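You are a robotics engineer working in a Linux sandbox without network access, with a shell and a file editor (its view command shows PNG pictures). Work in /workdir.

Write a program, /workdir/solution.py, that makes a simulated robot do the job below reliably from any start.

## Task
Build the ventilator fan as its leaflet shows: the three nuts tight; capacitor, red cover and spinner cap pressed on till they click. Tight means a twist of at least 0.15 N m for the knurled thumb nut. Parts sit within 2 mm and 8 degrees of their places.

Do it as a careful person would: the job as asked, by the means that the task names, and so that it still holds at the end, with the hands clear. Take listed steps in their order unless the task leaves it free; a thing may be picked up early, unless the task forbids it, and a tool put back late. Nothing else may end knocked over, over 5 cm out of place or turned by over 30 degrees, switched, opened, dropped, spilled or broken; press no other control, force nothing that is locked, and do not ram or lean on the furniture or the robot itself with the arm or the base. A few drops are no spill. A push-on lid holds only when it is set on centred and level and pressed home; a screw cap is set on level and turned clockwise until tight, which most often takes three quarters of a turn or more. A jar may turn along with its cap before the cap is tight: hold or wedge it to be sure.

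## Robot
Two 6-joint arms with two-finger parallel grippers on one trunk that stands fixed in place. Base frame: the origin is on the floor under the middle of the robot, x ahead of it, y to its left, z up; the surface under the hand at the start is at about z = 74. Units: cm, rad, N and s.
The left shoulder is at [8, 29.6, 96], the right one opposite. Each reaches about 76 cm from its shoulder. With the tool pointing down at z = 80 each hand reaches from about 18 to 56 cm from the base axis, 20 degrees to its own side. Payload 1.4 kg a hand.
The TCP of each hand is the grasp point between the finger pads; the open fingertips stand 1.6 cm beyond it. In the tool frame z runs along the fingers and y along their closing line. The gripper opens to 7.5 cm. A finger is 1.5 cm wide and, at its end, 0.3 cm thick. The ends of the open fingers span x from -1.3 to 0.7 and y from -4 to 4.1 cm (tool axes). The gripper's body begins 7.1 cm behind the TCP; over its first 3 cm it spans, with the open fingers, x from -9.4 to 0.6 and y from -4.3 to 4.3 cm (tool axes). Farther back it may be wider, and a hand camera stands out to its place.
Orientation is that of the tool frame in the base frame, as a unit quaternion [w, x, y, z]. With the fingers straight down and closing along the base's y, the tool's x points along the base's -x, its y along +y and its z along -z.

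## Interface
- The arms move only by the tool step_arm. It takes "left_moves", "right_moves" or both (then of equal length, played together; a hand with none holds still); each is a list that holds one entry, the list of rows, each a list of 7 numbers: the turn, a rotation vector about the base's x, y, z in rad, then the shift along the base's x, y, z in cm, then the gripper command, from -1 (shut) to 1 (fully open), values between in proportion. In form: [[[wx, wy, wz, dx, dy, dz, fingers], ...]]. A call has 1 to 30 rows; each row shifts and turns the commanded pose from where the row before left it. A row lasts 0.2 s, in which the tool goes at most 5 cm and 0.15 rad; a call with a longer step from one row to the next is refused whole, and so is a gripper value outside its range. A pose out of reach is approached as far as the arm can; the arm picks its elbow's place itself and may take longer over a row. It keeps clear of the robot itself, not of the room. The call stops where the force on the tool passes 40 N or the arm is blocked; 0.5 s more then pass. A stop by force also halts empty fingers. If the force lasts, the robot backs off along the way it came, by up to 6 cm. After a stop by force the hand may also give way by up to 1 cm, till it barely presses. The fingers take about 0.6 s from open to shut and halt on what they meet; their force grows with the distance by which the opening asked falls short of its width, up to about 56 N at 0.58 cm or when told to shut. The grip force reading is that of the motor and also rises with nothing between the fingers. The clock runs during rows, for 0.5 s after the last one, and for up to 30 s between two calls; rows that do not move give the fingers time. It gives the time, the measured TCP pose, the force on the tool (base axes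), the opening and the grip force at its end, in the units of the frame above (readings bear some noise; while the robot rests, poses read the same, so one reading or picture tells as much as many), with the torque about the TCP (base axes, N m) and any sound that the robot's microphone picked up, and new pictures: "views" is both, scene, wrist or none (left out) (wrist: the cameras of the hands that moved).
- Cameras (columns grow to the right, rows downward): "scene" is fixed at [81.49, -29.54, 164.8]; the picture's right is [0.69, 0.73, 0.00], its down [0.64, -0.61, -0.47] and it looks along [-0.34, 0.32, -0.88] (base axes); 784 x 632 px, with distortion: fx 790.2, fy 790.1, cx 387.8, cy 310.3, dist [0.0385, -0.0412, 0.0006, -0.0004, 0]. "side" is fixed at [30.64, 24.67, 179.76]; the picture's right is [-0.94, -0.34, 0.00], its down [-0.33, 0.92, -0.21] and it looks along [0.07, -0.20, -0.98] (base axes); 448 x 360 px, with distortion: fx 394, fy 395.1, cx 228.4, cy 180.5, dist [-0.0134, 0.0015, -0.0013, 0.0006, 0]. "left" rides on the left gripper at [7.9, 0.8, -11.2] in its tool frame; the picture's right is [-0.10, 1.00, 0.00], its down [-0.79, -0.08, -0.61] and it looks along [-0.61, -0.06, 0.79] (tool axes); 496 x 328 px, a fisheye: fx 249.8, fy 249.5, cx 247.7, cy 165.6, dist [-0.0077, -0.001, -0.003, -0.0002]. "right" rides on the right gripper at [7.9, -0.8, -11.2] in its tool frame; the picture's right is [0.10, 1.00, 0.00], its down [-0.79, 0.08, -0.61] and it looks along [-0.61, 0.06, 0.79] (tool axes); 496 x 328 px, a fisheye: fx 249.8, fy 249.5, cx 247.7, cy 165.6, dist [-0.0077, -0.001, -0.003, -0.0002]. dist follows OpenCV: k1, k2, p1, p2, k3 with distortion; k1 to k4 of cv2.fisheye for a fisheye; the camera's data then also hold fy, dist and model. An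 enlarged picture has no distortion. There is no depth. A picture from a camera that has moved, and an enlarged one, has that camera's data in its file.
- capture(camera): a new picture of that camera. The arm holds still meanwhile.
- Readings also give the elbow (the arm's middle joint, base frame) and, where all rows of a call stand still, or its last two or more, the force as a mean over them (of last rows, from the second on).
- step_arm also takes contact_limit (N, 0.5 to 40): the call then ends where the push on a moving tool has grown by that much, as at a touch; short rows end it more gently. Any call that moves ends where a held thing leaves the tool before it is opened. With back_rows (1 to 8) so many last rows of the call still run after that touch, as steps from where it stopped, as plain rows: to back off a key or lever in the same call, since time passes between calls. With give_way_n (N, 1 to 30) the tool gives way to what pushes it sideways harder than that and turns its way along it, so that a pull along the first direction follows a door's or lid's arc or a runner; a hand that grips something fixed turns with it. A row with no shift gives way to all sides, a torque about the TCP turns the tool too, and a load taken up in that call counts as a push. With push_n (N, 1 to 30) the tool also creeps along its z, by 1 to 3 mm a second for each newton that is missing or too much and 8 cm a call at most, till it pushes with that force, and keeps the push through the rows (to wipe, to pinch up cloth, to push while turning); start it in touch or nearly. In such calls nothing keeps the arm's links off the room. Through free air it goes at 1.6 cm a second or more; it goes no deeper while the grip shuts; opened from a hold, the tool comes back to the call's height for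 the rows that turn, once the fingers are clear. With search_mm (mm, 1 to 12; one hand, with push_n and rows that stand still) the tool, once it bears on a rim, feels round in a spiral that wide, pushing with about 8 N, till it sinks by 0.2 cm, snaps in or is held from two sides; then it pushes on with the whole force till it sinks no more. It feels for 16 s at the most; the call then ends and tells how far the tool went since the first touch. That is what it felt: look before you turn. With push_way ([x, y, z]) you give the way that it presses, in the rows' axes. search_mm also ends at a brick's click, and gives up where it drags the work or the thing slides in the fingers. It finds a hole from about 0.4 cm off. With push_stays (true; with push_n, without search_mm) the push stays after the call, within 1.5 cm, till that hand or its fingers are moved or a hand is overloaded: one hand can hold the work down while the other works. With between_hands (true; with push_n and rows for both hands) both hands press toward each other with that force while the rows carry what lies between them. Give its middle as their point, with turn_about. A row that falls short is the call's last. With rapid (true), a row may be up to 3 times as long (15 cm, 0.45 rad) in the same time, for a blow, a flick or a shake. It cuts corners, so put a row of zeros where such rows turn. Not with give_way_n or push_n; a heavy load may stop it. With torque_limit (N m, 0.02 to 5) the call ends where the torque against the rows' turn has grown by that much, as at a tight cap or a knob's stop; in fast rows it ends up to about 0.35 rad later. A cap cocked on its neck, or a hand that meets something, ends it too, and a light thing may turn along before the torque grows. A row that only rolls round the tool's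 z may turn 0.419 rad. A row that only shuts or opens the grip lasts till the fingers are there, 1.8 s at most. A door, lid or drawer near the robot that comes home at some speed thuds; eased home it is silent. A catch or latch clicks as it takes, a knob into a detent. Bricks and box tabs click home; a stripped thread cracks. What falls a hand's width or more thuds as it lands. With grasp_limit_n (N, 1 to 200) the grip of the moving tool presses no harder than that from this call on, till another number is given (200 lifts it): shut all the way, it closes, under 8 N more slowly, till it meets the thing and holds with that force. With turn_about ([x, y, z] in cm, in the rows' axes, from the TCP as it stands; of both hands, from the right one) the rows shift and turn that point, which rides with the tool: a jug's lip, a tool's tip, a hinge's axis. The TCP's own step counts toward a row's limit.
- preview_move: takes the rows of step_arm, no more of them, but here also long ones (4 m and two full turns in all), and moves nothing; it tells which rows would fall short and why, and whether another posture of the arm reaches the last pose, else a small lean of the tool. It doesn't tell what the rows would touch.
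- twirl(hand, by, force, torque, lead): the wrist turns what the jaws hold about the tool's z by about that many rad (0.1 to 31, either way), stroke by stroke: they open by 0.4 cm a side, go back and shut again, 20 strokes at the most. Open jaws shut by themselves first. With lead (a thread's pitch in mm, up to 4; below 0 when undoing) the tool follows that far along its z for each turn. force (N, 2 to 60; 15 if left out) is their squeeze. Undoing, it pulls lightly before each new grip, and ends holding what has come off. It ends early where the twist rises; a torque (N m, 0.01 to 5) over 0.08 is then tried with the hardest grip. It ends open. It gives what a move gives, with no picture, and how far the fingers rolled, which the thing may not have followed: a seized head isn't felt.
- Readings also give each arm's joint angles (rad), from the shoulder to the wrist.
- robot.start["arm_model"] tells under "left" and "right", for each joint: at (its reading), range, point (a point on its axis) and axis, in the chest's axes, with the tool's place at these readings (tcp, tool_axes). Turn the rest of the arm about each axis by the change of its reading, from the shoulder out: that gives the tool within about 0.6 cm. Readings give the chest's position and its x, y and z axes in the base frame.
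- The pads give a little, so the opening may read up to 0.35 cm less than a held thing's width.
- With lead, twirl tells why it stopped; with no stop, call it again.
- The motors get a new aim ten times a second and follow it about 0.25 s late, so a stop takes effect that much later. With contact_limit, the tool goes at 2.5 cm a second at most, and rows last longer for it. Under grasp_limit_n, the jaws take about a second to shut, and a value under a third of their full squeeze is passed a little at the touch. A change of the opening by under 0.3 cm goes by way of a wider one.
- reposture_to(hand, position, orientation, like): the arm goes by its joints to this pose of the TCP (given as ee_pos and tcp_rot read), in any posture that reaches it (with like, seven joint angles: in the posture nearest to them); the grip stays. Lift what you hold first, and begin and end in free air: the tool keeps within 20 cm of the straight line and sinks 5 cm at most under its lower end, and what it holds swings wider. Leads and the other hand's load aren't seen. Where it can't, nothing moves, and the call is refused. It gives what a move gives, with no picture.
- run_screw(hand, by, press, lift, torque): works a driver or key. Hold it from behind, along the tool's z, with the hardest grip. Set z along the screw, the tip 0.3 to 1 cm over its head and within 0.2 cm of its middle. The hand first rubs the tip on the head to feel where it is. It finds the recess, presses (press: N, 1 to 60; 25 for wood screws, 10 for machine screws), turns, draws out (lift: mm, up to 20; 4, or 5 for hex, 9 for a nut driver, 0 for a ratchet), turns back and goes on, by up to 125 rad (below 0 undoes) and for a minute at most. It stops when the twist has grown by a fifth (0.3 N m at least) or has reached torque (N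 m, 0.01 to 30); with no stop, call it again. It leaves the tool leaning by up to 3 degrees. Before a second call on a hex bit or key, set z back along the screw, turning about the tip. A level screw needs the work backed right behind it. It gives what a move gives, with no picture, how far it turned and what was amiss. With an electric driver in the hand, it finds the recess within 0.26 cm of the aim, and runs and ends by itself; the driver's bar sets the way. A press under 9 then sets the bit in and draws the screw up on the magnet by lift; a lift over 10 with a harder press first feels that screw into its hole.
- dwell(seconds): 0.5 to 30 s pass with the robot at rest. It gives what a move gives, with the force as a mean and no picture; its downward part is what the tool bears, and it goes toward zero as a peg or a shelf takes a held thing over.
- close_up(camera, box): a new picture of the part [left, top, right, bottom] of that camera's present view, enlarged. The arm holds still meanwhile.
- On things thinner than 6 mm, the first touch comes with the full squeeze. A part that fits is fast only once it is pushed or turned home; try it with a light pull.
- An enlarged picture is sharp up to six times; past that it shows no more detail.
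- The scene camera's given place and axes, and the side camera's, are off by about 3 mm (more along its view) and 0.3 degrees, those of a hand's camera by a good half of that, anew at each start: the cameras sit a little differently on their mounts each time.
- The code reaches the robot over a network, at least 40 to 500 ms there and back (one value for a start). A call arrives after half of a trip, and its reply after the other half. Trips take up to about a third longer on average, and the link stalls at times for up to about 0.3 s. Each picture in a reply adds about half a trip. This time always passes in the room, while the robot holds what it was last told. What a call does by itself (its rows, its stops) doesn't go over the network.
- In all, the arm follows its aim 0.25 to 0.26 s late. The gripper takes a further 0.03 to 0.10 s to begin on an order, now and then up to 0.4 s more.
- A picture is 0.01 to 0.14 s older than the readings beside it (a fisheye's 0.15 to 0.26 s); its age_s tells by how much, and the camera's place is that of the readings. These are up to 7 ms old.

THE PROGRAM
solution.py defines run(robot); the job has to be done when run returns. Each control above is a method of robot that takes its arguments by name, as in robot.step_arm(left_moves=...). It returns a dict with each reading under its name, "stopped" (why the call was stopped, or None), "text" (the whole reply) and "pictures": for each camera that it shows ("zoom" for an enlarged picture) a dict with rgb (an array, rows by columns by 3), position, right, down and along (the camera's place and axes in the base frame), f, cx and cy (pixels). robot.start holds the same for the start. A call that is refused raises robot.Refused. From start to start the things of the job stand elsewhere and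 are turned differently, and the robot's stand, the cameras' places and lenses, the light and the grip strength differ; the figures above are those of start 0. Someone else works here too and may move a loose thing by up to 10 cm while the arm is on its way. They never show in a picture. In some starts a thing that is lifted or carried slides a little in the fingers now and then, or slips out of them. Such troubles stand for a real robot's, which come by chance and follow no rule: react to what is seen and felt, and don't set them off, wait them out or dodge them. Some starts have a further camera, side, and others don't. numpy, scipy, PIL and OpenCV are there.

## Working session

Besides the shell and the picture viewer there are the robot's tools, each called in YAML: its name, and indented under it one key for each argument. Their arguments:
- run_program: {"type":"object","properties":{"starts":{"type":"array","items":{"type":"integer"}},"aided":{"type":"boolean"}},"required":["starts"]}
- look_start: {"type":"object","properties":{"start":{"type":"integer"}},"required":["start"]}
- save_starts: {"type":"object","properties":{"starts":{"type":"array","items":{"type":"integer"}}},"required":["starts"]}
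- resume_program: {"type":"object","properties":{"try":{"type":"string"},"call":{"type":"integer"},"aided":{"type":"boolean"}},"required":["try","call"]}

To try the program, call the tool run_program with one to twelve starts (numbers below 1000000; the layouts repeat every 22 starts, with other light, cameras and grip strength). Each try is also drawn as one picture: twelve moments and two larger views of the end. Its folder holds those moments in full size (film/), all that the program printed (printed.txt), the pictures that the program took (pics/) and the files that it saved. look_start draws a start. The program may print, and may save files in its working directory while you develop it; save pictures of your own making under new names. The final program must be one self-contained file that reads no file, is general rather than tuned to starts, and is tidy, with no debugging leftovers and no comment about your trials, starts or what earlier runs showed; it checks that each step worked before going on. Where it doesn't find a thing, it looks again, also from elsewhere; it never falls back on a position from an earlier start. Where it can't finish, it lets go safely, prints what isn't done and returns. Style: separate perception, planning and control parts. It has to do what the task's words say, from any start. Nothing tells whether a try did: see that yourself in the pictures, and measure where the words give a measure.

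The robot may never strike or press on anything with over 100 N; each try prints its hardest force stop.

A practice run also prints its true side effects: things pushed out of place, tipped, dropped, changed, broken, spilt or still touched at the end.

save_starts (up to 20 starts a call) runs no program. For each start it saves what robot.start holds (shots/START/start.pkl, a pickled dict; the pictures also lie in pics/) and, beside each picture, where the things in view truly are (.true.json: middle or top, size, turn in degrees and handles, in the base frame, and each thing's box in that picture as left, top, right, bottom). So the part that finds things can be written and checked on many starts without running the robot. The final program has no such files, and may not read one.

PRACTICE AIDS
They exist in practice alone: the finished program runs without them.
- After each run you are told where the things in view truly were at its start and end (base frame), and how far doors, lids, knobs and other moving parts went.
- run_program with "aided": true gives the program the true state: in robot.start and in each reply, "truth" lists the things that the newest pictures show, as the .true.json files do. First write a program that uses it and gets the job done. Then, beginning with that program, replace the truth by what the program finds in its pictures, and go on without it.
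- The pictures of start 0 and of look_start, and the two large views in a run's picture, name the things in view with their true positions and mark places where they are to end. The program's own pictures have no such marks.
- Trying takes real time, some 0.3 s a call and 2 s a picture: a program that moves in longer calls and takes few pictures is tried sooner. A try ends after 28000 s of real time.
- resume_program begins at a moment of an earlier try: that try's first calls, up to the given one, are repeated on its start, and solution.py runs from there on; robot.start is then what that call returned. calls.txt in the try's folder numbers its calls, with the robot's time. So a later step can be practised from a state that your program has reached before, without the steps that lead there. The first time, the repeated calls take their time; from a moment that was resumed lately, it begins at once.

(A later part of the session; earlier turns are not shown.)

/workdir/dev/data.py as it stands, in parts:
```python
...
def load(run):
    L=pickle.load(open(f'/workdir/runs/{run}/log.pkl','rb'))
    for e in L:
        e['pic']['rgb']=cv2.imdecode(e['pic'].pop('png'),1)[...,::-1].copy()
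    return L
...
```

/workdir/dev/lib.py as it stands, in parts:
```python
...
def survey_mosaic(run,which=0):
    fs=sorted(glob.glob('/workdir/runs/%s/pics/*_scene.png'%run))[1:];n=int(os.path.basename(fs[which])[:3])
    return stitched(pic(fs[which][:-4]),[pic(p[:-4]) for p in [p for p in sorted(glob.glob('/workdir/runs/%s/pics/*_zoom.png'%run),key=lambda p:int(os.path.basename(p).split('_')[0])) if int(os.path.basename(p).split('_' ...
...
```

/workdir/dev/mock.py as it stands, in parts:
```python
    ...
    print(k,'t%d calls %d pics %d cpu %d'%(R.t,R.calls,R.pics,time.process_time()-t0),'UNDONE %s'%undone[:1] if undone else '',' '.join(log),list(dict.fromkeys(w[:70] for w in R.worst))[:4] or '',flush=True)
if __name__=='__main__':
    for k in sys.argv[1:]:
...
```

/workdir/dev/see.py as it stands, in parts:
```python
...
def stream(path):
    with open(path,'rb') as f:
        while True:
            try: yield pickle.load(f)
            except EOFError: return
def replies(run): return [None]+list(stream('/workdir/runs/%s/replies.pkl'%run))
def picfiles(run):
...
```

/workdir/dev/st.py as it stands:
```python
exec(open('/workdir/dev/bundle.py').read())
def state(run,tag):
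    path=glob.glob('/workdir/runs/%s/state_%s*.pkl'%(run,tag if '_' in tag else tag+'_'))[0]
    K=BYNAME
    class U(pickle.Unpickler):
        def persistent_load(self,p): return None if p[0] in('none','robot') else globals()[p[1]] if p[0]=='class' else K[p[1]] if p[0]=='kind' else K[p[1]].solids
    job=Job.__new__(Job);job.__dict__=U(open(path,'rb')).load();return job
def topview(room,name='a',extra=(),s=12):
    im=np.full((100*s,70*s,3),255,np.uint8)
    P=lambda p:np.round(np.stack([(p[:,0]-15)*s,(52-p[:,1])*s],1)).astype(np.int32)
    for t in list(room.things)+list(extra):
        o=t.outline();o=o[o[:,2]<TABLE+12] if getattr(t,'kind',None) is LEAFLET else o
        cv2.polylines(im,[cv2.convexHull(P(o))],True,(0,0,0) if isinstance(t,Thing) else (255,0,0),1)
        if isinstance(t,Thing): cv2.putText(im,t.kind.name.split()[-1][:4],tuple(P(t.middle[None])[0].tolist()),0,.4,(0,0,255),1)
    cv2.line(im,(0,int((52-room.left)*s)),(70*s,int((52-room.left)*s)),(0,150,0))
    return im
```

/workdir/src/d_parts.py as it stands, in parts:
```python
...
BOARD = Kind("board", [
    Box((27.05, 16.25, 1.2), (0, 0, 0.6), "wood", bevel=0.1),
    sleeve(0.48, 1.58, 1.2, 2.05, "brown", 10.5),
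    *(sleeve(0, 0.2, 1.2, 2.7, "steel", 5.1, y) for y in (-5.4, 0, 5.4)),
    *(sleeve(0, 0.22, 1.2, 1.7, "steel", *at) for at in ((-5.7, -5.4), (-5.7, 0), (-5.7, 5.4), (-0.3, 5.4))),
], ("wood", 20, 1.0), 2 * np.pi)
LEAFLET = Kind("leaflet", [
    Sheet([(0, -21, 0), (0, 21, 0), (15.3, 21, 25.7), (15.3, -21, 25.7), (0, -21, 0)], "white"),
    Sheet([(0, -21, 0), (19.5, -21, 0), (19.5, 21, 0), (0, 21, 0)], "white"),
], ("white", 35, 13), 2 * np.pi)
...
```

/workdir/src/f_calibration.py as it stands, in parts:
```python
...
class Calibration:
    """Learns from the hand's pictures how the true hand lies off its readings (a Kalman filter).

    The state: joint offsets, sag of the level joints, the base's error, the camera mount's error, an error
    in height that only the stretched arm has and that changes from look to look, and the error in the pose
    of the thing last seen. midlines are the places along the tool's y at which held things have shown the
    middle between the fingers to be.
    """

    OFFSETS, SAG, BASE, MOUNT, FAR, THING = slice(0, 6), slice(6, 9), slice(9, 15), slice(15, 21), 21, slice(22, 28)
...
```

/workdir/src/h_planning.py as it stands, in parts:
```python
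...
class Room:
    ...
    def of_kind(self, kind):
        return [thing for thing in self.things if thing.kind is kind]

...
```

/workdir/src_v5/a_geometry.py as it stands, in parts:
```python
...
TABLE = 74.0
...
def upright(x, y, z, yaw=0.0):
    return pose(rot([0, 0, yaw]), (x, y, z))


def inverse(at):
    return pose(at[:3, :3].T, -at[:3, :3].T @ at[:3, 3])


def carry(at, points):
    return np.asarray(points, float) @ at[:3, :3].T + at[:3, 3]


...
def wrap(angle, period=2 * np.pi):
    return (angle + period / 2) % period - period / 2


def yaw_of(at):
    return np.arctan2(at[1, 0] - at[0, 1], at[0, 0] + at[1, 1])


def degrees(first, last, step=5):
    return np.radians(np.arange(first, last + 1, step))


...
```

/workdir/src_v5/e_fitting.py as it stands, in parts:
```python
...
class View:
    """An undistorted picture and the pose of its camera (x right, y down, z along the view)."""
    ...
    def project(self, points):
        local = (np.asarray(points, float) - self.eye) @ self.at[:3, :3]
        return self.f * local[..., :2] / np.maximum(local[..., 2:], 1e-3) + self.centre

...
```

run_program:
  starts: [284,285,270,271,272,273,279,280,281,282,266,268]

```text
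start 284: the program ran to its end; ended at 1608 s after 1083 calls; force stops 0; side effects: none; picture: runs/018_start284/film.png
truly, at the start (base frame, cm): ventilator frame middle [37.3, 5.8, 77.3], turned 91.0 degrees; long distance tube middle [32.2, 26.7, 76.0], turned 57.0 degrees; long distance tube middle [68.4, 22.5, 76.0], turned -4.0 degrees; long distance tube middle [48.2, 40.6, 76.0], turned 94.0 degrees; red-sealed bearing middle [74.0, 29.2, 74.4], turned 129.0 degrees; red-sealed bearing middle [34.7, 35.2, 74.4], turned 2.0 degrees; small wound stator middle [39.3, -10.0, 75.9], turned -67.0 degrees; cage rotor middle [33.5, 20.5, 79.0], turned -64.0 degrees; nylon spacer middle [35.6, 29.9, 74.5], turned -1.0 degrees; three-eared end shield middle [31.0, -23.1, 75.4], turned -114.0 degrees; shaft collar middle [42.8, 39.7, 74.4], turned 63.0 degrees; fan propeller middle [59.7, -18.1, 75.1], turned -86.0 degrees; porcelain fuse carrier middle [55.7, 10.1, 75.0], turned -55.0 degrees; knurled thumb nut middle [62.5, 30.0, 75.9], turned -109.0 degrees; knurled thumb nut middle [51.7, 39.3, 74.7], turned 175.0 degrees; knurled thumb nut middle [55.3, 27.0, 75.9], turned -131.0 degrees
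truly, at the end (base frame, cm): ventilator frame middle [32.9, 3.5, 77.3], turned 91.0 degrees; long distance tube middle [37.7, 3.6, 77.4], turned 46.0 degrees; long distance tube middle [30.6, -0.7, 77.4], turned -43.0 degrees; long distance tube middle [30.5, 7.6, 77.4], turned 31.0 degrees; red-sealed bearing middle [33.0, 3.5, 80.0], turned 153.0 degrees; red-sealed bearing middle [33.0, 3.5, 75.6], turned -58.0 degrees; small wound stator middle [33.0, 3.5, 77.5], turned -57.0 degrees; cage rotor middle [33.0, 3.5, 80.2], turned -85.0 degrees; nylon spacer middle [33.0, 3.5, 79.1], turned -52.0 degrees; three-eared end shield middle [32.5, 2.6, 79.6], turned -29.0 degrees; shaft collar middle [33.0, 3.5, 81.8], turned 2.0 degrees; fan propeller middle [33.2, 3.3, 83.4], turned -43.0 degrees; porcelain fuse carrier middle [38.0, 9.4, 76.1], turned -89.0 degrees; knurled thumb nut middle [30.6, -0.7, 80.5], turned 176.0 degrees; knurled thumb nut middle [37.7, 3.6, 80.5], turned 124.0 degrees; knurled thumb nut middle [30.5, 7.6, 80.5], turned 52.0 degrees
Setback: no way to take the rotor.
Setback: no way to take the rotor.
Setback: the rotor is not where it was.
Setback: the fingers missed the rotor.
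Setback: the propeller is not where it was.
The fan is built.

start 285: the program ran to its end; ended at 1969 s after 941 calls; force stops 0; side effects: none; picture: runs/018_start285/film.png
truly, at the start (base frame, cm): ventilator frame middle [44.9, -25.6, 77.3], turned -134.0 degrees; long distance tube middle [51.5, -16.4, 76.0], turned -21.0 degrees; long distance tube middle [63.8, -20.1, 77.2], turned 174.0 degrees; long distance tube middle [43.4, -47.2, 76.0], turned 57.0 degrees; red-sealed bearing middle [47.2, -1.2, 74.4], turned 12.0 degrees; red-sealed bearing middle [68.8, -28.0, 74.4], turned -175.0 degrees; small wound stator middle [46.9, -41.9, 75.9], turned -64.0 degrees; cage rotor middle [73.3, -16.8, 80.2], turned -56.0 degrees; nylon spacer middle [33.5, -16.9, 74.5], turned 111.0 degrees; three-eared end shield middle [30.9, -57.8, 75.4], turned -120.0 degrees; shaft collar middle [61.9, -27.8, 74.4], turned -77.0 degrees; fan propeller middle [56.6, -35.8, 75.1], turned -135.0 degrees; porcelain fuse carrier middle [61.8, 5.4, 75.0], turned -89.0 degrees; knurled thumb nut middle [63.1, -7.5, 75.9], turned 17.0 degrees; knurled thumb nut middle [73.5, -24.8, 74.7], turned 168.0 degrees; knurled thumb nut middle [45.1, -9.5, 74.7], turned -132.0 degrees
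truly, at the end (base frame, cm): ventilator frame middle [35.0, -1.1, 77.3], turned -114.0 degrees; long distance tube middle [30.5, 0.9, 77.4], turned 16.0 degrees; long distance tube middle [38.8, 1.8, 77.4], turned 180.0 degrees; long distance tube middle [35.5, -5.8, 77.4], turned 93.0 degrees; red-sealed bearing middle [34.9, -1.0, 75.6], turned 116.0 degrees; red-sealed bearing middle [34.9, -1.0, 80.0], turned -108.0 degrees; small wound stator middle [34.9, -1.0, 77.5], turned -7.0 degrees; cage rotor middle [34.9, -1.0, 80.2], turned -43.0 degrees; nylon spacer middle [34.9, -1.0, 79.1], turned 126.0 degrees; three-eared end shield middle [30.9, -57.8, 75.4], turned -120.0 degrees; shaft collar middle [61.9, -27.8, 74.4], turned -77.0 degrees; fan propeller middle [56.6, -35.8, 75.1], turned -135.0 degrees; porcelain fuse carrier middle [27.8, -4.2, 76.1], turned -114.0 degrees; knurled thumb nut middle [63.1, -7.5, 75.9], turned 17.0 degrees; knurled thumb nut middle [73.5, -24.8, 74.7], turned 168.0 degrees; knurled thumb nut middle [45.1, -9.5, 74.7], turned -132.0 degrees
Setback: the rotor does not lie right in the fingers.
Setback: the end shield is not to be found.
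Setback: the end shield is not to be found.
Setback: the end shield is not to be found.
Setback: the end shield is not to be found.
Setback: the end shield is not to be found.
Setback: the end shield is not to be found.
Setback: the end shield is not to be found.
Setback: the end shield is not to be found.
Setback: the end shield is not to be found.
Setback: the end shield is not to be found.
Not done: end shield, nut, nut, nut, collar, propeller, spinner cap.

start 270: the program ran to its end; ended at 1571 s after 898 calls; force stops 0; side effects: none; picture: runs/018_start270/film.png
truly, at the start (base frame, cm): ventilator frame middle [31.7, -7.0, 77.3], turned -130.0 degrees; long distance tube middle [64.6, 13.9, 77.2], turned -126.0 degrees; long distance tube middle [47.4, 26.2, 76.0], turned 78.0 degrees; long distance tube middle [54.3, -18.0, 76.0], turned 17.0 degrees; red-sealed bearing middle [63.9, 3.3, 74.4], turned -34.0 degrees; red-sealed bearing middle [47.3, 3.5, 74.4], turned 38.0 degrees; small wound stator middle [31.9, -28.1, 75.9], turned 64.0 degrees; cage rotor middle [64.7, 24.9, 79.0], turned -153.0 degrees; nylon spacer middle [31.2, 21.6, 74.5], turned -169.0 degrees; three-eared end shield middle [49.7, -32.1, 75.4], turned 91.0 degrees; shaft collar middle [51.9, 3.8, 74.4], turned 135.0 degrees; fan propeller middle [57.9, -7.1, 75.1], turned 171.0 degrees; porcelain fuse carrier middle [50.4, 29.7, 75.0], turned 156.0 degrees; knurled thumb nut middle [61.1, 30.3, 74.7], turned 20.0 degrees; knurled thumb nut middle [56.6, 26.6, 74.7], turned 154.0 degrees; knurled thumb nut middle [38.6, 29.6, 74.7], turned -112.0 degrees
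truly, at the end (base frame, cm): ventilator frame middle [34.2, 0.1, 77.3], turned -50.0 degrees; long distance tube middle [33.3, 4.8, 77.4], turned -176.0 degrees; long distance tube middle [38.7, -1.5, 77.4], turned 60.0 degrees; long distance tube middle [30.5, -3.0, 77.4], turned 107.0 degrees; red-sealed bearing middle [34.2, 0.1, 80.0], turned -23.0 degrees; red-sealed bearing middle [34.2, 0.1, 75.6], turned 58.0 degrees; small wound stator middle [34.1, 0.1, 77.5], turned 137.0 degrees; cage rotor middle [34.2, 0.1, 80.2], turned 158.0 degrees; nylon spacer middle [34.1, 0.1, 79.1], turned 145.0 degrees; three-eared end shield middle [34.0, 1.2, 79.6], turned -169.0 degrees; shaft collar middle [34.2, 0.1, 81.9], turned 6.0 degrees; fan propeller middle [33.9, 0.0, 83.4], turned -165.0 degrees; porcelain fuse carrier middle [34.0, -7.7, 76.1], turned 131.0 degrees; knurled thumb nut middle [33.3, 4.8, 80.5], turned -91.0 degrees; knurled thumb nut middle [38.7, -1.5, 80.5], turned -168.0 degrees; knurled thumb nut middle [30.5, -3.0, 80.5], turned 157.0 degrees
Setback: no good grip on the nut.
The fan is built.

start 271: the program ran to its end; ended at 1317 s after 883 calls; force stops 0; side effects: none; picture: runs/018_start271/film.png
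truly, at the start (base frame, cm): ventilator frame middle [46.6, -11.6, 77.3], turned -6.0 degrees; long distance tube middle [39.7, 20.1, 77.2], turned -162.0 degrees; long distance tube middle [45.0, 4.2, 76.0], turned -82.0 degrees; long distance tube middle [57.4, 14.2, 77.2], turned 31.0 degrees; red-sealed bearing middle [33.5, -1.7, 74.4], turned 68.0 degrees; red-sealed bearing middle [50.9, 28.5, 74.4], turned -105.0 degrees; small wound stator middle [46.9, -42.9, 75.9], turned 108.0 degrees; cage rotor middle [36.3, 12.5, 79.0], turned -23.0 degrees; nylon spacer middle [34.8, 21.4, 74.5], turned 129.0 degrees; three-eared end shield middle [63.0, -32.2, 75.4], turned 145.0 degrees; shaft collar middle [57.1, 26.0, 74.4], turned -22.0 degrees; fan propeller middle [64.2, -0.7, 75.1], turned 94.0 degrees; porcelain fuse carrier middle [65.6, 22.0, 76.2], turned -174.0 degrees; knurled thumb nut middle [33.0, -10.3, 74.7], turned 133.0 degrees; knurled thumb nut middle [45.9, 28.3, 74.7], turned 114.0 degrees; knurled thumb nut middle [68.1, 18.5, 74.7], turned 41.0 degrees
truly, at the end (base frame, cm): ventilator frame middle [33.4, -1.0, 77.3], turned -26.0 degrees; long distance tube middle [38.2, -0.7, 77.4], turned -158.0 degrees; long distance tube middle [31.4, -5.3, 77.4], turned -147.0 degrees; long distance tube middle [30.8, 3.0, 77.4], turned 105.0 degrees; red-sealed bearing middle [33.4, -1.0, 75.6], turned 73.0 degrees; red-sealed bearing middle [33.4, -1.0, 80.0], turned -150.0 degrees; small wound stator middle [33.4, -1.0, 77.5], turned 143.0 degrees; cage rotor middle [33.4, -1.0, 80.2], turned -39.0 degrees; nylon spacer middle [33.5, -1.0, 79.1], turned 115.0 degrees; three-eared end shield middle [32.8, 0.0, 79.6], turned -146.0 degrees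; shaft collar middle [33.5, -1.0, 81.8], turned -139.0 degrees; fan propeller middle [33.3, -0.7, 83.4], turned 116.0 degrees; porcelain fuse carrier middle [36.4, -8.1, 76.1], turned 154.0 degrees; knurled thumb nut middle [31.3, -5.3, 80.5], turned 107.0 degrees; knurled thumb nut middle [38.2, -0.6, 80.5], turned 36.0 degrees; knurled thumb nut middle [30.7, 3.0, 80.5], turned -29.0 degrees
The fan is built.

start 272: the program ran to its end; ended at 1634 s after 1008 calls; force stops 0; side effects: none; picture: runs/018_start272/film.png
truly, at the start (base frame, cm): ventilator frame middle [49.3, -6.6, 77.3], turned -92.0 degrees; long distance tube middle [50.6, 30.0, 76.0], turned -145.0 degrees; long distance tube middle [35.2, 22.1, 76.0], turned 94.0 degrees; long distance tube middle [54.5, 28.9, 76.0], turned 66.0 degrees; red-sealed bearing middle [27.2, -2.8, 74.4], turned -67.0 degrees; red-sealed bearing middle [52.0, 21.2, 75.6], turned -13.0 degrees; small wound stator middle [23.6, -20.0, 75.9], turned -144.0 degrees; cage rotor middle [42.3, 8.4, 80.2], turned -54.0 degrees; nylon spacer middle [70.3, 11.6, 74.5], turned -50.0 degrees; three-eared end shield middle [43.5, -38.1, 75.4], turned 159.0 degrees; shaft collar middle [64.5, 27.0, 74.4], turned 37.0 degrees; fan propeller middle [64.9, -4.6, 75.1], turned -92.0 degrees; porcelain fuse carrier middle [55.6, 6.0, 76.2], turned 12.0 degrees; knurled thumb nut middle [64.1, 19.0, 75.9], turned -2.0 degrees; knurled thumb nut middle [38.4, -17.6, 74.7], turned -166.0 degrees; knurled thumb nut middle [35.4, 10.7, 74.7], turned 175.0 degrees
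truly, at the end (base frame, cm): ventilator frame middle [32.7, -0.5, 77.3], turned -34.0 degrees; long distance tube middle [30.7, 3.8, 77.4], turned 172.0 degrees; long distance tube middle [30.1, -4.5, 77.4], turned -10.0 degrees; long distance tube middle [37.5, -0.9, 77.4], turned 92.0 degrees; red-sealed bearing middle [32.7, -0.5, 75.6], turned -70.0 degrees; red-sealed bearing middle [32.7, -0.5, 80.0], turned -17.0 degrees; small wound stator middle [32.7, -0.6, 77.5], turned -148.0 degrees; cage rotor middle [32.8, -0.5, 80.2], turned -68.0 degrees; nylon spacer middle [32.7, -0.5, 79.1], turned -83.0 degrees; three-eared end shield middle [32.3, 0.5, 79.6], turned -154.0 degrees; shaft collar middle [32.8, -0.5, 81.8], turned -6.0 degrees; fan propeller middle [32.9, -0.8, 83.4], turned -68.0 degrees; porcelain fuse carrier middle [34.6, -8.0, 76.1], turned -34.0 degrees; knurled thumb nut middle [30.6, 3.8, 80.5], turned -92.0 degrees; knurled thumb nut middle [30.0, -4.5, 80.5], turned -174.0 degrees; knurled thumb nut middle [37.5, -0.8, 80.5], turned 155.0 degrees
Setback: the frame is not where it was.
Setback: the frame is not where it was.
Setback: the frame is not where it was.
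Setback: the frame is not where it was.
Setback: the frame is not where it was.
Setback: the frame is not where it was.
The fan is built.

start 273: the program ran to its end; ended at 1636 s after 891 calls; force stops 0; side effects: none; picture: runs/018_start273/film.png
truly, at the start (base frame, cm): ventilator frame middle [49.2, -7.6, 77.3], turned -86.0 degrees; long distance tube middle [62.5, 12.1, 77.2], turned 167.0 degrees; long distance tube middle [68.9, 15.9, 76.0], turned -5.0 degrees; long distance tube middle [53.4, 24.9, 76.0], turned -36.0 degrees; red-sealed bearing middle [47.3, 35.9, 74.4], turned 114.0 degrees; red-sealed bearing middle [34.9, 3.8, 74.4], turned -70.0 degrees; small wound stator middle [28.7, -25.6, 75.9], turned 54.0 degrees; cage rotor middle [46.5, 26.2, 79.0], turned 103.0 degrees; nylon spacer middle [27.8, 10.8, 74.5], turned 53.0 degrees; three-eared end shield middle [56.6, -27.5, 75.4], turned 105.0 degrees; shaft collar middle [56.9, 28.0, 74.4], turned -87.0 degrees; fan propeller middle [65.2, -7.7, 75.1], turned -90.0 degrees; porcelain fuse carrier middle [69.8, -19.4, 75.0], turned -34.0 degrees; knurled thumb nut middle [36.0, 21.9, 74.7], turned -137.0 degrees; knurled thumb nut middle [68.6, 12.3, 74.7], turned -174.0 degrees; knurled thumb nut middle [35.0, -7.7, 74.7], turned 122.0 degrees
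truly, at the end (base frame, cm): ventilator frame middle [33.8, 0.1, 77.3], turned -47.0 degrees; long distance tube middle [38.4, -1.2, 77.4], turned 120.0 degrees; long distance tube middle [32.7, 4.8, 77.4], turned -60.0 degrees; long distance tube middle [30.4, -3.2, 77.4], turned -72.0 degrees; red-sealed bearing middle [33.8, 0.1, 80.0], turned 66.0 degrees; red-sealed bearing middle [33.8, 0.1, 75.6], turned -96.0 degrees; small wound stator middle [33.8, 0.1, 77.5], turned 118.0 degrees; cage rotor middle [33.9, 0.1, 80.2], turned 55.0 degrees; nylon spacer middle [33.9, 0.1, 79.1], turned 56.0 degrees; three-eared end shield middle [33.6, 1.2, 79.6], turned -166.0 degrees; shaft collar middle [33.8, 0.1, 81.8], turned 168.0 degrees; fan propeller middle [33.9, -0.1, 83.4], turned -71.0 degrees; porcelain fuse carrier middle [34.0, -7.6, 76.1], turned -47.0 degrees; knurled thumb nut middle [38.4, -1.3, 80.5], turned 152.0 degrees; knurled thumb nut middle [32.7, 4.8, 80.5], turned 95.0 degrees; knurled thumb nut middle [30.3, -3.2, 80.5], turned 90.0 degrees
The fan is built.

start 279: the program ran to its end; ended at 917 s after 419 calls; force stops 0; side effects: none; picture: runs/018_start279/film.png
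truly, at the start (base frame, cm): ventilator frame middle [49.3, -8.0, 77.3], turned -90.0 degrees; long distance tube middle [45.1, 20.2, 77.2], turned -14.0 degrees; long distance tube middle [61.2, 23.5, 77.2], turned -98.0 degrees; long distance tube middle [42.0, 4.1, 76.0], turned -84.0 degrees; red-sealed bearing middle [45.6, 6.0, 74.4], turned 51.0 degrees; red-sealed bearing middle [52.5, 4.2, 74.4], turned 77.0 degrees; small wound stator middle [34.5, -18.0, 75.9], turned 120.0 degrees; cage rotor middle [35.3, 7.6, 79.0], turned 105.0 degrees; nylon spacer middle [28.0, 11.7, 74.5], turned -45.0 degrees; three-eared end shield middle [62.3, -23.9, 75.4], turned -100.0 degrees; shaft collar middle [56.9, 30.0, 74.4], turned 2.0 degrees; fan propeller middle [64.6, -3.2, 75.1], turned -91.0 degrees; porcelain fuse carrier middle [55.0, 25.3, 74.6], turned -76.0 degrees; knurled thumb nut middle [69.4, 21.6, 74.7], turned 163.0 degrees; knurled thumb nut middle [51.5, 14.6, 75.9], turned 111.0 degrees; knurled thumb nut middle [34.2, -6.9, 74.7], turned -142.0 degrees
truly, at the end (base frame, cm): ventilator frame middle [33.9, -4.9, 77.3], turned -31.0 degrees; long distance tube middle [45.1, 20.2, 77.2], turned -14.0 degrees; long distance tube middle [61.2, 23.5, 77.2], turned -97.0 degrees; long distance tube middle [42.0, 4.1, 76.0], turned -84.0 degrees; red-sealed bearing middle [45.6, 6.0, 74.4], turned 51.0 degrees; red-sealed bearing middle [52.5, 4.2, 74.4], turned 77.0 degrees; small wound stator middle [34.6, -17.9, 75.9], turned 120.0 degrees; cage rotor middle [32.5, 19.2, 75.6], turned 132.0 degrees; nylon spacer middle [28.0, 11.7, 74.5], turned -45.0 degrees; three-eared end shield middle [62.3, -23.9, 75.4], turned -100.0 degrees;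 shaft collar middle [56.9, 30.0, 74.4], turned 2.0 degrees; fan propeller middle [64.6, -3.2, 75.1], turned -91.0 degrees; porcelain fuse carrier middle [55.0, 25.3, 74.6], turned -76.0 degrees; knurled thumb nut middle [69.4, 21.6, 74.7], turned 163.0 degrees; knurled thumb nut middle [51.5, 14.6, 75.9], turned 111.0 degrees; knurled thumb nut middle [42.3, -23.9, 74.7], turned -172.0 degrees
Setback: the fuse carrier is not where it was.
Setback: the fuse carrier is not where it was.
Setback: the fuse carrier is not where it was.
Setback: the fuse carrier is not where it was.
Setback: the fuse carrier is not to be found.
Setback: the fuse carrier is not where it was.
Setback: the fuse carrier is not to be found.
Setback: the fuse carrier is not where it was.
Setback: the spinner cap is not where it was.
Setback: the spinner cap is not where it was.
Not done: fuse carrier, red cover, tube, tube, tube, bearing, stator, rotor, nylon spacer, bearing, end shield, nut, nut, nut, collar, propeller, spinner cap.

start 280: the program ran to its end; ended at 1395 s after 913 calls; force stops 0; side effects: none; picture: runs/018_start280/film.png
truly, at the start (base frame, cm): ventilator frame middle [57.7, -29.0, 77.3], turned 79.0 degrees; long distance tube middle [46.6, 10.9, 77.2], turned -161.0 degrees; long distance tube middle [40.0, 28.8, 76.0], turned 50.0 degrees; long distance tube middle [60.5, 18.6, 77.2], turned 22.0 degrees; red-sealed bearing middle [49.8, -8.1, 74.4], turned -93.0 degrees; red-sealed bearing middle [73.1, 17.1, 74.4], turned 46.0 degrees; small wound stator middle [38.6, -21.8, 75.9], turned -141.0 degrees; cage rotor middle [54.5, 28.0, 79.0], turned -82.0 degrees; nylon spacer middle [65.4, 3.5, 74.5], turned 164.0 degrees; three-eared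 end shield middle [33.4, -8.7, 75.4], turned -24.0 degrees; shaft collar middle [50.5, 11.4, 75.6], turned 119.0 degrees; fan propeller middle [61.1, -5.9, 75.1], turned -91.0 degrees; porcelain fuse carrier middle [34.7, 18.6, 75.0], turned 143.0 degrees; knurled thumb nut middle [47.3, 30.1, 74.7], turned -26.0 degrees; knurled thumb nut middle [59.3, 28.3, 74.7], turned -143.0 degrees; knurled thumb nut middle [36.2, 10.1, 74.7], turned -14.0 degrees
truly, at the end (base frame, cm): ventilator frame middle [32.7, -4.6, 77.3], turned 98.0 degrees; long distance tube middle [29.7, -0.9, 77.4], turned 177.0 degrees; long distance tube middle [37.4, -4.0, 77.4], turned -32.0 degrees; long distance tube middle [30.9, -9.1, 77.4], turned -60.0 degrees; red-sealed bearing middle [32.7, -4.7, 75.6], turned -35.0 degrees; red-sealed bearing middle [32.7, -4.7, 80.0], turned 53.0 degrees; small wound stator middle [32.7, -4.7, 77.5], turned -112.0 degrees; cage rotor middle [32.7, -4.7, 80.2], turned -135.0 degrees; nylon spacer middle [32.7, -4.7, 79.1], turned 103.0 degrees; three-eared end shield middle [32.3, -5.7, 79.6], turned -22.0 degrees; shaft collar middle [32.7, -4.7, 81.8], turned 117.0 degrees; fan propeller middle [32.7, -4.9, 83.4], turned -76.0 degrees; porcelain fuse carrier middle [37.0, 1.9, 76.1], turned 98.0 degrees; knurled thumb nut middle [37.4, -4.0, 80.5], turned -110.0 degrees; knurled thumb nut middle [29.7, -0.9, 80.5], turned -121.0 degrees; knurled thumb nut middle [30.9, -9.1, 80.5], turned -140.0 degrees
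Setback: the frame is not where it was.
Setback: the frame is not where it was.
Setback: the frame is not where it was.
Setback: the frame is not where it was.
Setback: the frame is not where it was.
Setback: the frame is not where it was.
The fan is built.

start 281: the program ran to its end; ended at 734 s after 473 calls; force stops 0; side effects: none; picture: runs/018_start281/film.png
truly, at the start (base frame, cm): ventilator frame middle [49.3, -8.0, 77.3], turned -90.0 degrees; long distance tube middle [36.5, 11.9, 76.0], turned -81.0 degrees; long distance tube middle [40.9, 5.9, 76.0], turned -119.0 degrees; long distance tube middle [37.1, -7.6, 76.0], turned 70.0 degrees; red-sealed bearing middle [55.1, 13.3, 75.6], turned -166.0 degrees; red-sealed bearing middle [46.8, 24.4, 75.1], turned 101.0 degrees; small wound stator middle [28.1, -16.8, 75.9], turned -85.0 degrees; cage rotor middle [60.1, 30.4, 79.0], turned 168.0 degrees; nylon spacer middle [40.9, 8.8, 75.7], turned 5.0 degrees; three-eared end shield middle [57.0, -26.8, 75.4], turned -92.0 degrees; shaft collar middle [62.4, 4.2, 74.4], turned -25.0 degrees; fan propeller middle [65.3, -5.2, 75.1], turned -90.0 degrees; porcelain fuse carrier middle [61.1, 25.2, 75.0], turned -37.0 degrees; knurled thumb nut middle [47.0, 4.9, 74.7], turned -40.0 degrees; knurled thumb nut middle [52.2, 8.5, 75.9], turned -10.0 degrees; knurled thumb nut middle [38.4, 24.3, 75.0], turned 7.0 degrees
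truly, at the end (base frame, cm): ventilator frame middle [33.7, -0.8, 77.3], turned -30.0 degrees; long distance tube middle [38.5, -0.8, 77.4], turned -61.0 degrees; long distance tube middle [31.3, 3.3, 77.4], turned -129.0 degrees; long distance tube middle [31.2, -5.0, 77.4], turned 84.0 degrees; red-sealed bearing middle [33.7, -0.8, 75.6], turned -106.0 degrees; red-sealed bearing middle [46.8, 24.4, 75.1], turned 101.0 degrees; small wound stator middle [33.7, -0.8, 77.5], turned -34.0 degrees; cage rotor middle [33.7, -0.8, 80.2], turned 118.0 degrees; nylon spacer middle [33.7, -0.8, 79.1], turned -17.0 degrees; three-eared end shield middle [57.0, -26.8, 75.4], turned -92.0 degrees; shaft collar middle [62.4, 4.2, 74.4], turned -25.0 degrees; fan propeller middle [65.3, -5.2, 75.1], turned -90.0 degrees; porcelain fuse carrier middle [36.1, -8.2, 76.1], turned 150.0 degrees; knurled thumb nut middle [47.0, 4.9, 74.7], turned -40.0 degrees; knurled thumb nut middle [52.2, 8.5, 75.9], turned -10.0 degrees; knurled thumb nut middle [38.4, 24.3, 75.0], turned 8.0 degrees
Setback: no way to take the bearing.
Setback: no way to take the bearing.
Setback: no way to take the bearing.
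Setback: no way to take the bearing.
Setback: no way to take the bearing.
Setback: no way to take the bearing.
Setback: no way to take the bearing.
Setback: no way to take the bearing.
Setback: the bearing is not where it was.
Setback: the bearing is not where it was.
Not done: bearing, end shield, nut, nut, nut, collar, propeller, spinner cap.

start 282: the program ran to its end; ended at 1922 s after 1085 calls; force stops 2, the hardest at 40 N; side effects: none; picture: runs/018_start282/film.png
truly, at the start (base frame, cm): ventilator frame middle [47.6, -3.9, 77.3], turned -8.0 degrees; long distance tube middle [56.9, 5.3, 74.6], turned -2.0 degrees; long distance tube middle [64.2, -14.0, 76.0], turned -106.0 degrees; long distance tube middle [40.9, 26.5, 74.6], turned 180.0 degrees; red-sealed bearing middle [34.0, 6.8, 74.4], turned -166.0 degrees; red-sealed bearing middle [24.6, 4.8, 74.4], turned 157.0 degrees; small wound stator middle [33.6, -34.9, 75.9], turned -103.0 degrees; cage rotor middle [50.0, 28.3, 79.0], turned 99.0 degrees; nylon spacer middle [49.1, -16.4, 74.5], turned -121.0 degrees; three-eared end shield middle [51.8, -29.1, 75.4], turned 129.0 degrees; shaft collar middle [64.5, 19.9, 75.6], turned -2.0 degrees; fan propeller middle [65.3, -5.2, 75.1], turned -90.0 degrees; porcelain fuse carrier middle [42.1, 21.2, 76.2], turned 40.0 degrees; knurled thumb nut middle [60.7, 27.1, 74.7], turned 62.0 degrees; knurled thumb nut middle [52.3, 12.0, 75.9], turned 102.0 degrees; knurled thumb nut middle [53.7, 17.7, 75.9], turned 112.0 degrees
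truly, at the end (base frame, cm): ventilator frame middle [32.8, -4.4, 77.3], turned -28.0 degrees; long distance tube middle [37.6, -4.2, 77.4], turned -46.0 degrees; long distance tube middle [30.5, -8.6, 77.4], turned -74.0 degrees; long distance tube middle [30.2, -0.4, 77.4], turned -58.0 degrees; red-sealed bearing middle [32.8, -4.4, 75.6], turned 175.0 degrees; red-sealed bearing middle [32.8, -4.4, 80.0], turned 128.0 degrees; small wound stator middle [32.8, -4.4, 77.5], turned -81.0 degrees; cage rotor middle [32.8, -4.4, 80.2], turned 49.0 degrees; nylon spacer middle [32.8, -4.4, 79.1], turned -110.0 degrees; three-eared end shield middle [32.2, -3.5, 79.6], turned -148.0 degrees; shaft collar middle [32.8, -4.4, 81.8], turned -40.0 degrees; fan propeller middle [32.9, -4.6, 83.4], turned -73.0 degrees; porcelain fuse carrier middle [35.4, -11.7, 76.1], turned 152.0 degrees; knurled thumb nut middle [30.2, -0.3, 80.5], turned 89.0 degrees; knurled thumb nut middle [37.6, -4.2, 80.5], turned 8.0 degrees; knurled thumb nut middle [30.5, -8.6, 80.5], turned -68.0 degrees
Setback: the fingers do not get to the tube.
Setback: the fingers missed the tube.
Setback: the frame is not where it was.
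Setback: the frame is not where it was.
Setback: the frame is not where it was.
Setback: the frame is not where it was.
Setback: the frame is not where it was.
Setback: the frame is not where it was.
The fan is built.

start 266: the program ran to its end; ended at 1973 s after 1151 calls; force stops 0; side effects: none; picture: runs/018_start266/film.png
truly, at the start (base frame, cm): ventilator frame middle [49.3, -3.0, 77.3], turned -90.0 degrees; long distance tube middle [59.7, 15.8, 77.2], turned -170.0 degrees; long distance tube middle [56.6, 10.9, 76.0], turned 125.0 degrees; long distance tube middle [37.7, 3.4, 76.0], turned -55.0 degrees; red-sealed bearing middle [31.6, -1.0, 74.4], turned -130.0 degrees; red-sealed bearing middle [31.5, 5.9, 74.4], turned -71.0 degrees; small wound stator middle [38.3, -31.7, 75.9], turned -7.0 degrees; cage rotor middle [49.6, 32.6, 79.0], turned 19.0 degrees; nylon spacer middle [71.8, 31.3, 74.5], turned -111.0 degrees; three-eared end shield middle [50.0, -23.0, 75.4], turned 97.0 degrees; shaft collar middle [61.5, 31.4, 74.4], turned -27.0 degrees; fan propeller middle [64.4, -3.7, 75.1], turned -4.0 degrees; porcelain fuse carrier middle [37.7, 24.5, 75.0], turned -124.0 degrees; knurled thumb nut middle [43.0, 16.1, 75.9], turned 26.0 degrees; knurled thumb nut middle [54.9, 34.9, 74.7], turned -27.0 degrees; knurled thumb nut middle [43.4, 30.5, 74.7], turned -144.0 degrees
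truly, at the end (base frame, cm): ventilator frame middle [32.3, -4.5, 77.3], turned -30.0 degrees; long distance tube middle [37.1, -4.5, 77.4], turned -170.0 degrees; long distance tube middle [29.9, -0.3, 77.4], turned 133.0 degrees; long distance tube middle [29.9, -8.6, 77.4], turned -35.0 degrees; red-sealed bearing middle [32.3, -4.5, 80.0], turned -136.0 degrees; red-sealed bearing middle [32.3, -4.5, 75.6], turned -72.0 degrees; small wound stator middle [32.3, -4.5, 77.5], turned 34.0 degrees; cage rotor middle [32.3, -4.5, 80.2], turned -33.0 degrees; nylon spacer middle [32.3, -4.5, 79.1], turned -135.0 degrees; three-eared end shield middle [33.4, -4.5, 79.6], turned 90.0 degrees; shaft collar middle [32.3, -4.4, 81.8], turned 152.0 degrees; fan propeller middle [34.9, -5.3, 82.0], turned 53.0 degrees; porcelain fuse carrier middle [34.7, -11.9, 76.1], turned 150.0 degrees; knurled thumb nut middle [29.9, -0.3, 80.5], turned -50.0 degrees; knurled thumb nut middle [29.9, -8.6, 80.5], turned 162.0 degrees; knurled thumb nut middle [37.1, -4.5, 80.5], turned 90.0 degrees
Setback: no good grip on the tube.
Setback: the frame is not where it was.
Setback: the frame is not where it was.
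Setback: the frame is not where it was.
Setback: the spinner cap is not in its place.
Setback: the frame is not where it was.
Setback: the frame is not where it was.
Setback: the frame is not where it was.
Setback: the frame is not where it was.
Setback: the frame is not where it was.
Setback: the frame is not where it was.
Not done: propeller, spinner cap.

start 268: the program ran to its end; ended at 1950 s after 1023 calls; force stops 0; side effects: none; picture: runs/018_start268/film.png
truly, at the start (base frame, cm): ventilator frame middle [30.5, -7.2, 77.3], turned 106.0 degrees; long distance tube middle [39.0, 5.4, 76.0], turned 56.0 degrees; long distance tube middle [57.8, -14.0, 76.0], turned 124.0 degrees; long distance tube middle [45.4, -17.7, 76.0], turned -65.0 degrees; red-sealed bearing middle [51.9, 1.2, 74.4], turned 89.0 degrees; red-sealed bearing middle [47.9, 0.4, 74.4], turned 175.0 degrees; small wound stator middle [35.6, -30.3, 75.9], turned 22.0 degrees; cage rotor middle [67.7, 8.3, 79.0], turned 2.0 degrees; nylon spacer middle [33.3, 7.6, 74.5], turned -23.0 degrees; three-eared end shield middle [60.7, -32.1, 75.4], turned -168.0 degrees; shaft collar middle [39.8, 26.4, 74.4], turned 148.0 degrees; fan propeller middle [65.3, -5.2, 75.1], turned -90.0 degrees; porcelain fuse carrier middle [36.1, 19.3, 75.0], turned -114.0 degrees; knurled thumb nut middle [51.1, 18.7, 75.9], turned 37.0 degrees; knurled thumb nut middle [52.5, -12.9, 74.7], turned -65.0 degrees; knurled thumb nut middle [50.5, 8.0, 75.9], turned -116.0 degrees
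truly, at the end (base frame, cm): ventilator frame middle [32.9, -4.3, 77.3], turned 85.0 degrees; long distance tube middle [30.9, 0.0, 77.4], turned -39.0 degrees; long distance tube middle [30.2, -8.3, 77.4], turned -109.0 degrees; long distance tube middle [37.7, -4.7, 77.4], turned -81.0 degrees; red-sealed bearing middle [33.0, -4.3, 80.0], turned 79.0 degrees; red-sealed bearing middle [33.0, -4.3, 75.6], turned 90.0 degrees; small wound stator middle [33.0, -4.4, 77.5], turned 57.0 degrees; cage rotor middle [33.0, -4.3, 80.2], turned -38.0 degrees; nylon spacer middle [33.0, -4.3, 79.1], turned -38.0 degrees; three-eared end shield middle [32.5, -3.3, 79.6], turned -155.0 degrees; shaft collar middle [33.0, -4.4, 81.8], turned 102.0 degrees; fan propeller middle [33.1, -4.6, 83.4], turned -69.0 degrees; porcelain fuse carrier middle [38.6, 0.9, 76.1], turned -95.0 degrees; knurled thumb nut middle [30.9, 0.0, 80.5], turned -87.0 degrees; knurled thumb nut middle [37.7, -4.8, 80.5], turned -162.0 degrees; knurled thumb nut middle [30.2, -8.3, 80.5], turned 103.0 degrees
Setback: the fingers do not get to the tube.
Setback: the fingers do not get to the tube.
Setback: the tube is not where it was.
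Setback: no good grip on the bearing.
Setback: the fingers missed the bearing.
Setback: no good grip on the bearing.
Setback: no good grip on the end shield.
Setback: the spinner cap is not where it was.
Setback: the frame is not where it was.
Setback: the frame is not where it was.
Setback: the frame is not where it was.
Setback: the frame is not where it was.
Setback: the frame is not where it was.
Setback: the frame is not where it was.
The fan is built.
```

```bash
cd /workdir; ls runs/018_start285/ runs/018_start285/film | head -40 | tr '\n' ' '; ls runs/018_start285/pics | head -5; grep -E " (ROOM|room) " runs/018_start285/trace.txt | head -2 | cut -c1-900; python - <<'E'
import cv2,glob,numpy as np
f=sorted(glob.glob('/workdir/runs/018_start285/pics/*_scene.png'))
g=sorted(glob.glob('/workdir/runs/018_start285/pics/*_side.png'))
print(f[:3],g)
a=cv2.imread(f[1]);
b=cv2.imread(g[0]) if g else np.zeros((360,448,3),np.uint8)
b=cv2.copyMakeBorder(b,0,a.shape[0]-b.shape[0],0,0,0)
cv2.imwrite('/workdir/v/a.jpg',np.hstack([a,b]))
E
```

```text
runs/018_start285/: calls.txt film film.png fits.pkl pics printed.txt replies.pkl solution.py state_f_87.pkl state_p_64.pkl state_r_403.pkl state_r_588.pkl state_r_627.pkl state_r_666.pkl state_r_705.pkl state_r_744.pkl state_r_783.pkl state_r_822.pkl state_r_861.pkl state_r_900.pkl state_r_939.pkl state_s0_138.pkl state_s10_550.pkl state_s1_177.pkl state_s2_208.pkl state_s3_248.pkl state_s4_277.pkl state_s5_325.pkl state_s6_349.pkl state_s7_389.pkl state_s8_472.pkl state_s9_503.pkl trace.txt  runs/018_start285/film: 00_0s.png 01_65s.png 02_139s.png 03_247s.png 000_left.json
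000_left.png
000_right.json
000_right.png
000_scene.json
12 7 room frame[ 45.3 -24.7  74. ] board[ 63.1 -11.   73.9] leaflet[ 84.1 -35.   74. ] propeller[ 57.3 -34.8  74. ] stator[ 47.3 -41.2  74. ] collar[ 62.5 -26.9  74. ] spacer[ 33.8 -15.8  74. ] nut[45.6 -8.2 74. ] nut[ 74.3 -23.9  74. ] cover[ 33.6 -36.2  73.9] tube[ 43.8 -46.6  74. ] tube[ 64.5 -19.   75.2] capacitor[ 61.8 -15.1  75.2] tube[ 52.1 -15.2  74. ] bearing[ 69.5 -27.1  74. ] nut[63.8 -6.2 75.2] rotor[ 74.1 -15.8  75.2]? bearing[47.8  0.3 74. ] carrier[62.6  7.1 73.9] cap[ 52.7 -17.1  75.1] T90? missing [end shield]
64 157 ROOM frame[ 45.3 -24.7  74. ] board[ 62.7 -11.   74. ] leaflet[ 84.1 -35.   74. ] propeller[ 57.3 -34.8  74. ] stator[ 47.3 -41.2  74. ] collar[ 62.5 -26.9  74. ] spacer[ 33.8 -15.8  74. ] nut[45.6 -8.2 74. ] nut[ 74.3 -23.9  74. ] cover[ 33.6 -36.2  73.9] tube[ 43.8 -46.6  74. ] tube[ 64.5 -19.   75.2] capacitor[ 61.8 -15.1  75.2] tube[ 52.1 -15.2  74. ] bearing[ 69.5 -27.1  74. ] nut[63.8 -6.2 75.2] bearing[47.8  0.3 74. ] carrier[62.6  7.1 73.9] rotor[ 73.9 -15.5  75.2] cap[ 52.8 -17.6  74. ] missing [end shield]
['/workdir/runs/018_start285/pics/000_scene.png', '/workdir/runs/018_start285/pics/004_scene.png', '/workdir/runs/018_start285/pics/602_scene.png'] ['/workdir/runs/018_start285/pics/000_side.png']
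```

View /workdir/v/a.jpg

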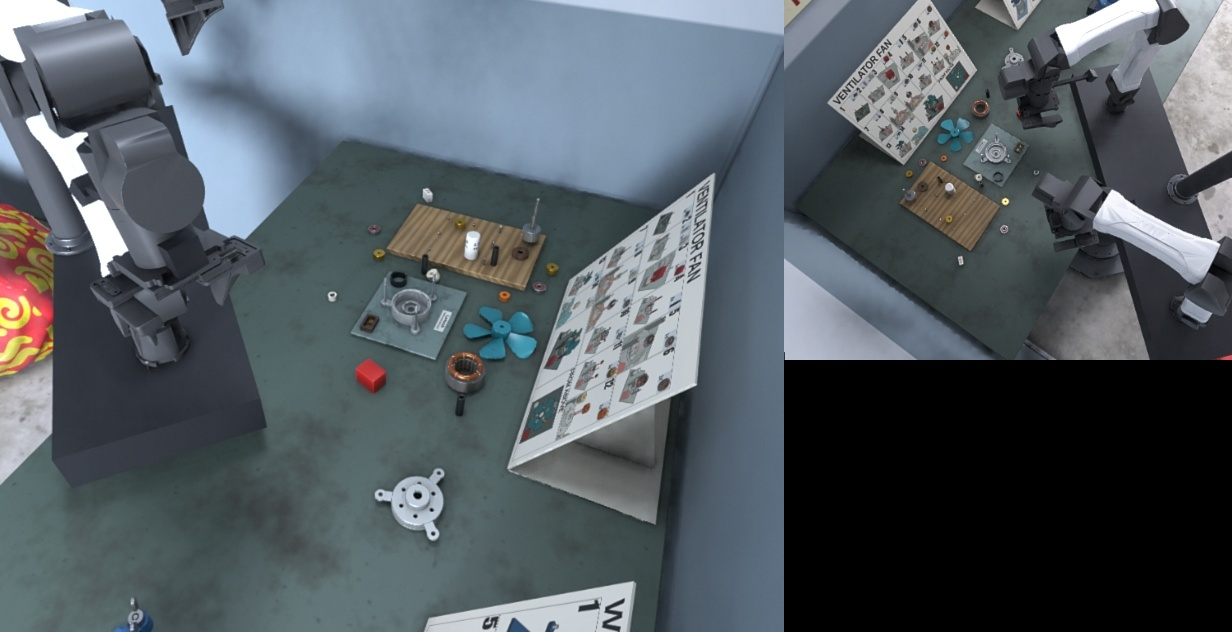

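```bash
cd /workdir && export OPENBLAS_NUM_THREADS=1 && cat > /tmp/b.py <<'E'
exec(open('/workdir/dev/st.py').read())
seen={}
for d in sorted(glob.glob('/workdir/runs/01[4568]_start*'))[::-1]:
    k=int(d.split('start')[1])%22
    if k in seen or not glob.glob(d+'/state_p_*'): continue
    try: job=state(os.path.basename(d),'p')
    except Exception as e: continue
    room=job.room;b=room.of_kind(BOARD)[0];l=room.of_kind(LEAFLET)[0]
    yaw=wrap(yaw_of(b.at),np.pi);F=upright(*b.at[:2,3],TABLE,yaw)
    P=np.array([carry(inverse(F),t.middle) for t in room.things if t.kind not in(BOARD,LEAFLET)])
    seen[k]=1
    cam=np.array(pickle.load(open(d+'/replies.pkl','rb'))[2]['right_ee_pos'])
    print('%2d'%k,'board',b.at[:2,3].round(1),'yaw %.1f'%np.degrees(yaw_of(b.at)),'leaf',carry(inverse(F),l.at[:3,3])[:2].round(1),'%.1f'%np.degrees(yaw_of(l.at)-yaw),'things',P.min(0)[:2].round(0),P.max(0)[:2].round(0),'robot',carry(inverse(F),[0,0,0])[:2].round(0))
E
python /tmp/b.py | sort -n
```

```text
 0 board [52.6 25.6] yaw 0.2 leaf [ 20.7 -23.8] -0.2 things [-26. -61.] [17. 15.] robot [-53. -25.]
 1 board [50.9 18.8] yaw 0.7 leaf [ 21.7 -26.2] -0.9 things [-16. -56.] [18. 10.] robot [-51. -18.]
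 2 board [53.1 21. ] yaw -0.1 leaf [ 21.1 -23. ] 0.8 things [-21. -52.] [19. 14.] robot [-53. -21.]
 3 board [51.2 16.5] yaw -2.2 leaf [ 23.4 -22.4] 2.1 things [-21. -46.] [18. 16.] robot [-51. -18.]
 4 board [52.8 15.7] yaw -0.3 leaf [ 20.7 -23.2] 0.0 things [-22. -51.] [15. 15.] robot [-53. -16.]
 5 board [52.2 19.7] yaw 0.5 leaf [ 20.7 -22.9] -0.3 things [-22. -52.] [18. 12.] robot [-52. -19.]
 6 board [54.1 15.2] yaw 1.4 leaf [ 17.9 -28.8] -1.9 things [-23. -53.] [12. 15.] robot [-54. -14.]
 7 board [52.4 16.7] yaw 0.2 leaf [ 21.  -23.8] -0.2 things [-24. -59.] [16. 13.] robot [-52. -17.]
 8 board [52.5 14.4] yaw -1.2 leaf [ 21.4 -21.4] 0.9 things [-28. -53.] [18. 17.] robot [-52. -15.]
 9 board [51.9 15.8] yaw 0.4 leaf [ 20.3 -23.6] 0.4 things [-25. -46.] [17. 20.] robot [-52. -15.]
10 board [52.2 20.3] yaw -0.4 leaf [ 20.5 -23.5] 0.3 things [-22. -51.] [17. 19.] robot [-52. -21.]
11 board [52.1 15.6] yaw 0.4 leaf [ 20.6 -23.4] -0.5 things [-20. -52.] [16. 15.] robot [-52. -15.]
12 board [53.2 25.6] yaw 0.1 leaf [ 20.7 -23.8] -0.1 things [-24. -58.] [17. 17.] robot [-53. -25.]
13 board [51.7 15.3] yaw 0.1 leaf [ 20.7 -23.2] 0.7 things [-28. -53.] [20. 15.] robot [-52. -15.]
14 board [52.4 15.9] yaw 0.3 leaf [ 17.7 -29.4] -0.7 things [-18. -50.] [25. 13.] robot [-53. -16.]
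15 board [52.7 15. ] yaw 0.5 leaf [ 20.1 -23.5] -0.4 things [-24. -60.] [17. 14.] robot [-53. -15.]
16 board [52.5 16.2] yaw -0.2 leaf [ 21.1 -23.7] -0.1 things [-18. -45.] [21. 14.] robot [-52. -16.]
17 board [51.7 16.5] yaw 0.6 leaf [ 20.7 -24. ] -0.4 things [-25. -57.] [22. 15.] robot [-52. -16.]
18 board [54.  16.6] yaw 0.4 leaf [ 19.4 -24.3] -0.4 things [-29. -51.] [13. 12.] robot [-54. -16.]
19 board [52.2 16.2] yaw 0.1 leaf [ 20.8 -23.8] -0.2 things [-20. -56.] [17. 11.] robot [-52. -16.]
20 board [52.8 26.5] yaw -0.3 leaf [ 16.6 -30.2] -0.8 things [-23. -52.] [28. 15.] robot [-53. -27.]
21 board [ 62.7 -11. ] yaw -44.7 leaf [32.2 -2. ] 44.7 things [-19. -39.] [17. 13.] robot [-52. -36.]
```

```bash
cd /workdir && export OPENBLAS_NUM_THREADS=1 && cat > /tmp/b2.py <<'E'
exec(open('/workdir/dev/st.py').read())
def scene_view(run):
    f=sorted(glob.glob('/workdir/runs/%s/pics/*_scene.png'%run))[1]
    R=[r for r in stream('/workdir/runs/%s/replies.pkl'%run) if r[0]=='capture'][0][2]['pictures']['scene']
    return View({**R,'rgb':cv2.imread(f)[...,::-1].copy()})
if __name__=='__main__':
  ims=[]
  for run in sys.argv[1:]:
    job=state(run,'p');v=scene_view(run);im=v.rgb.copy();l=job.room.of_kind(LEAFLET)[0]
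    for s in LEAFLET.solids:
        cv2.polylines(im,[v.project(carry(l.at,s.corners)).round().astype(np.int32)],True,(255,0,0),2)
    b=job.room.of_kind(BOARD)[0];F=upright(*b.at[:2,3],TABLE,wrap(yaw_of(b.at),np.pi))
    for seg in ([(-40,26.3,0),(40,26.3,0)],[(-40,26.3,0),(-40,-70,0),(30,-70,0)]):
        cv2.polylines(im,[v.project(carry(F,seg)).round().astype(np.int32)],False,(255,255,0),1)
    cv2.polylines(im,[v.project([(18.5,-42,74),(18.5,42,74)]).round().astype(np.int32)],False,(0,255,255),1)
    cv2.putText(im,run[-3:],(5,25),0,.9,(255,255,0),2);ims.append(cv2.resize(im[...,::-1],None,fx=.55,fy=.55,interpolation=cv2.INTER_AREA))
  cv2.imwrite('/workdir/v/a.jpg',np.vstack([np.hstack(ims[i:i+3]) for i in range(0,len(ims),3)]))
E
python /tmp/b2.py 018_start270 016_start234 018_start284 016_start221 018_start271 018_start285
```

```text
(no output)
```

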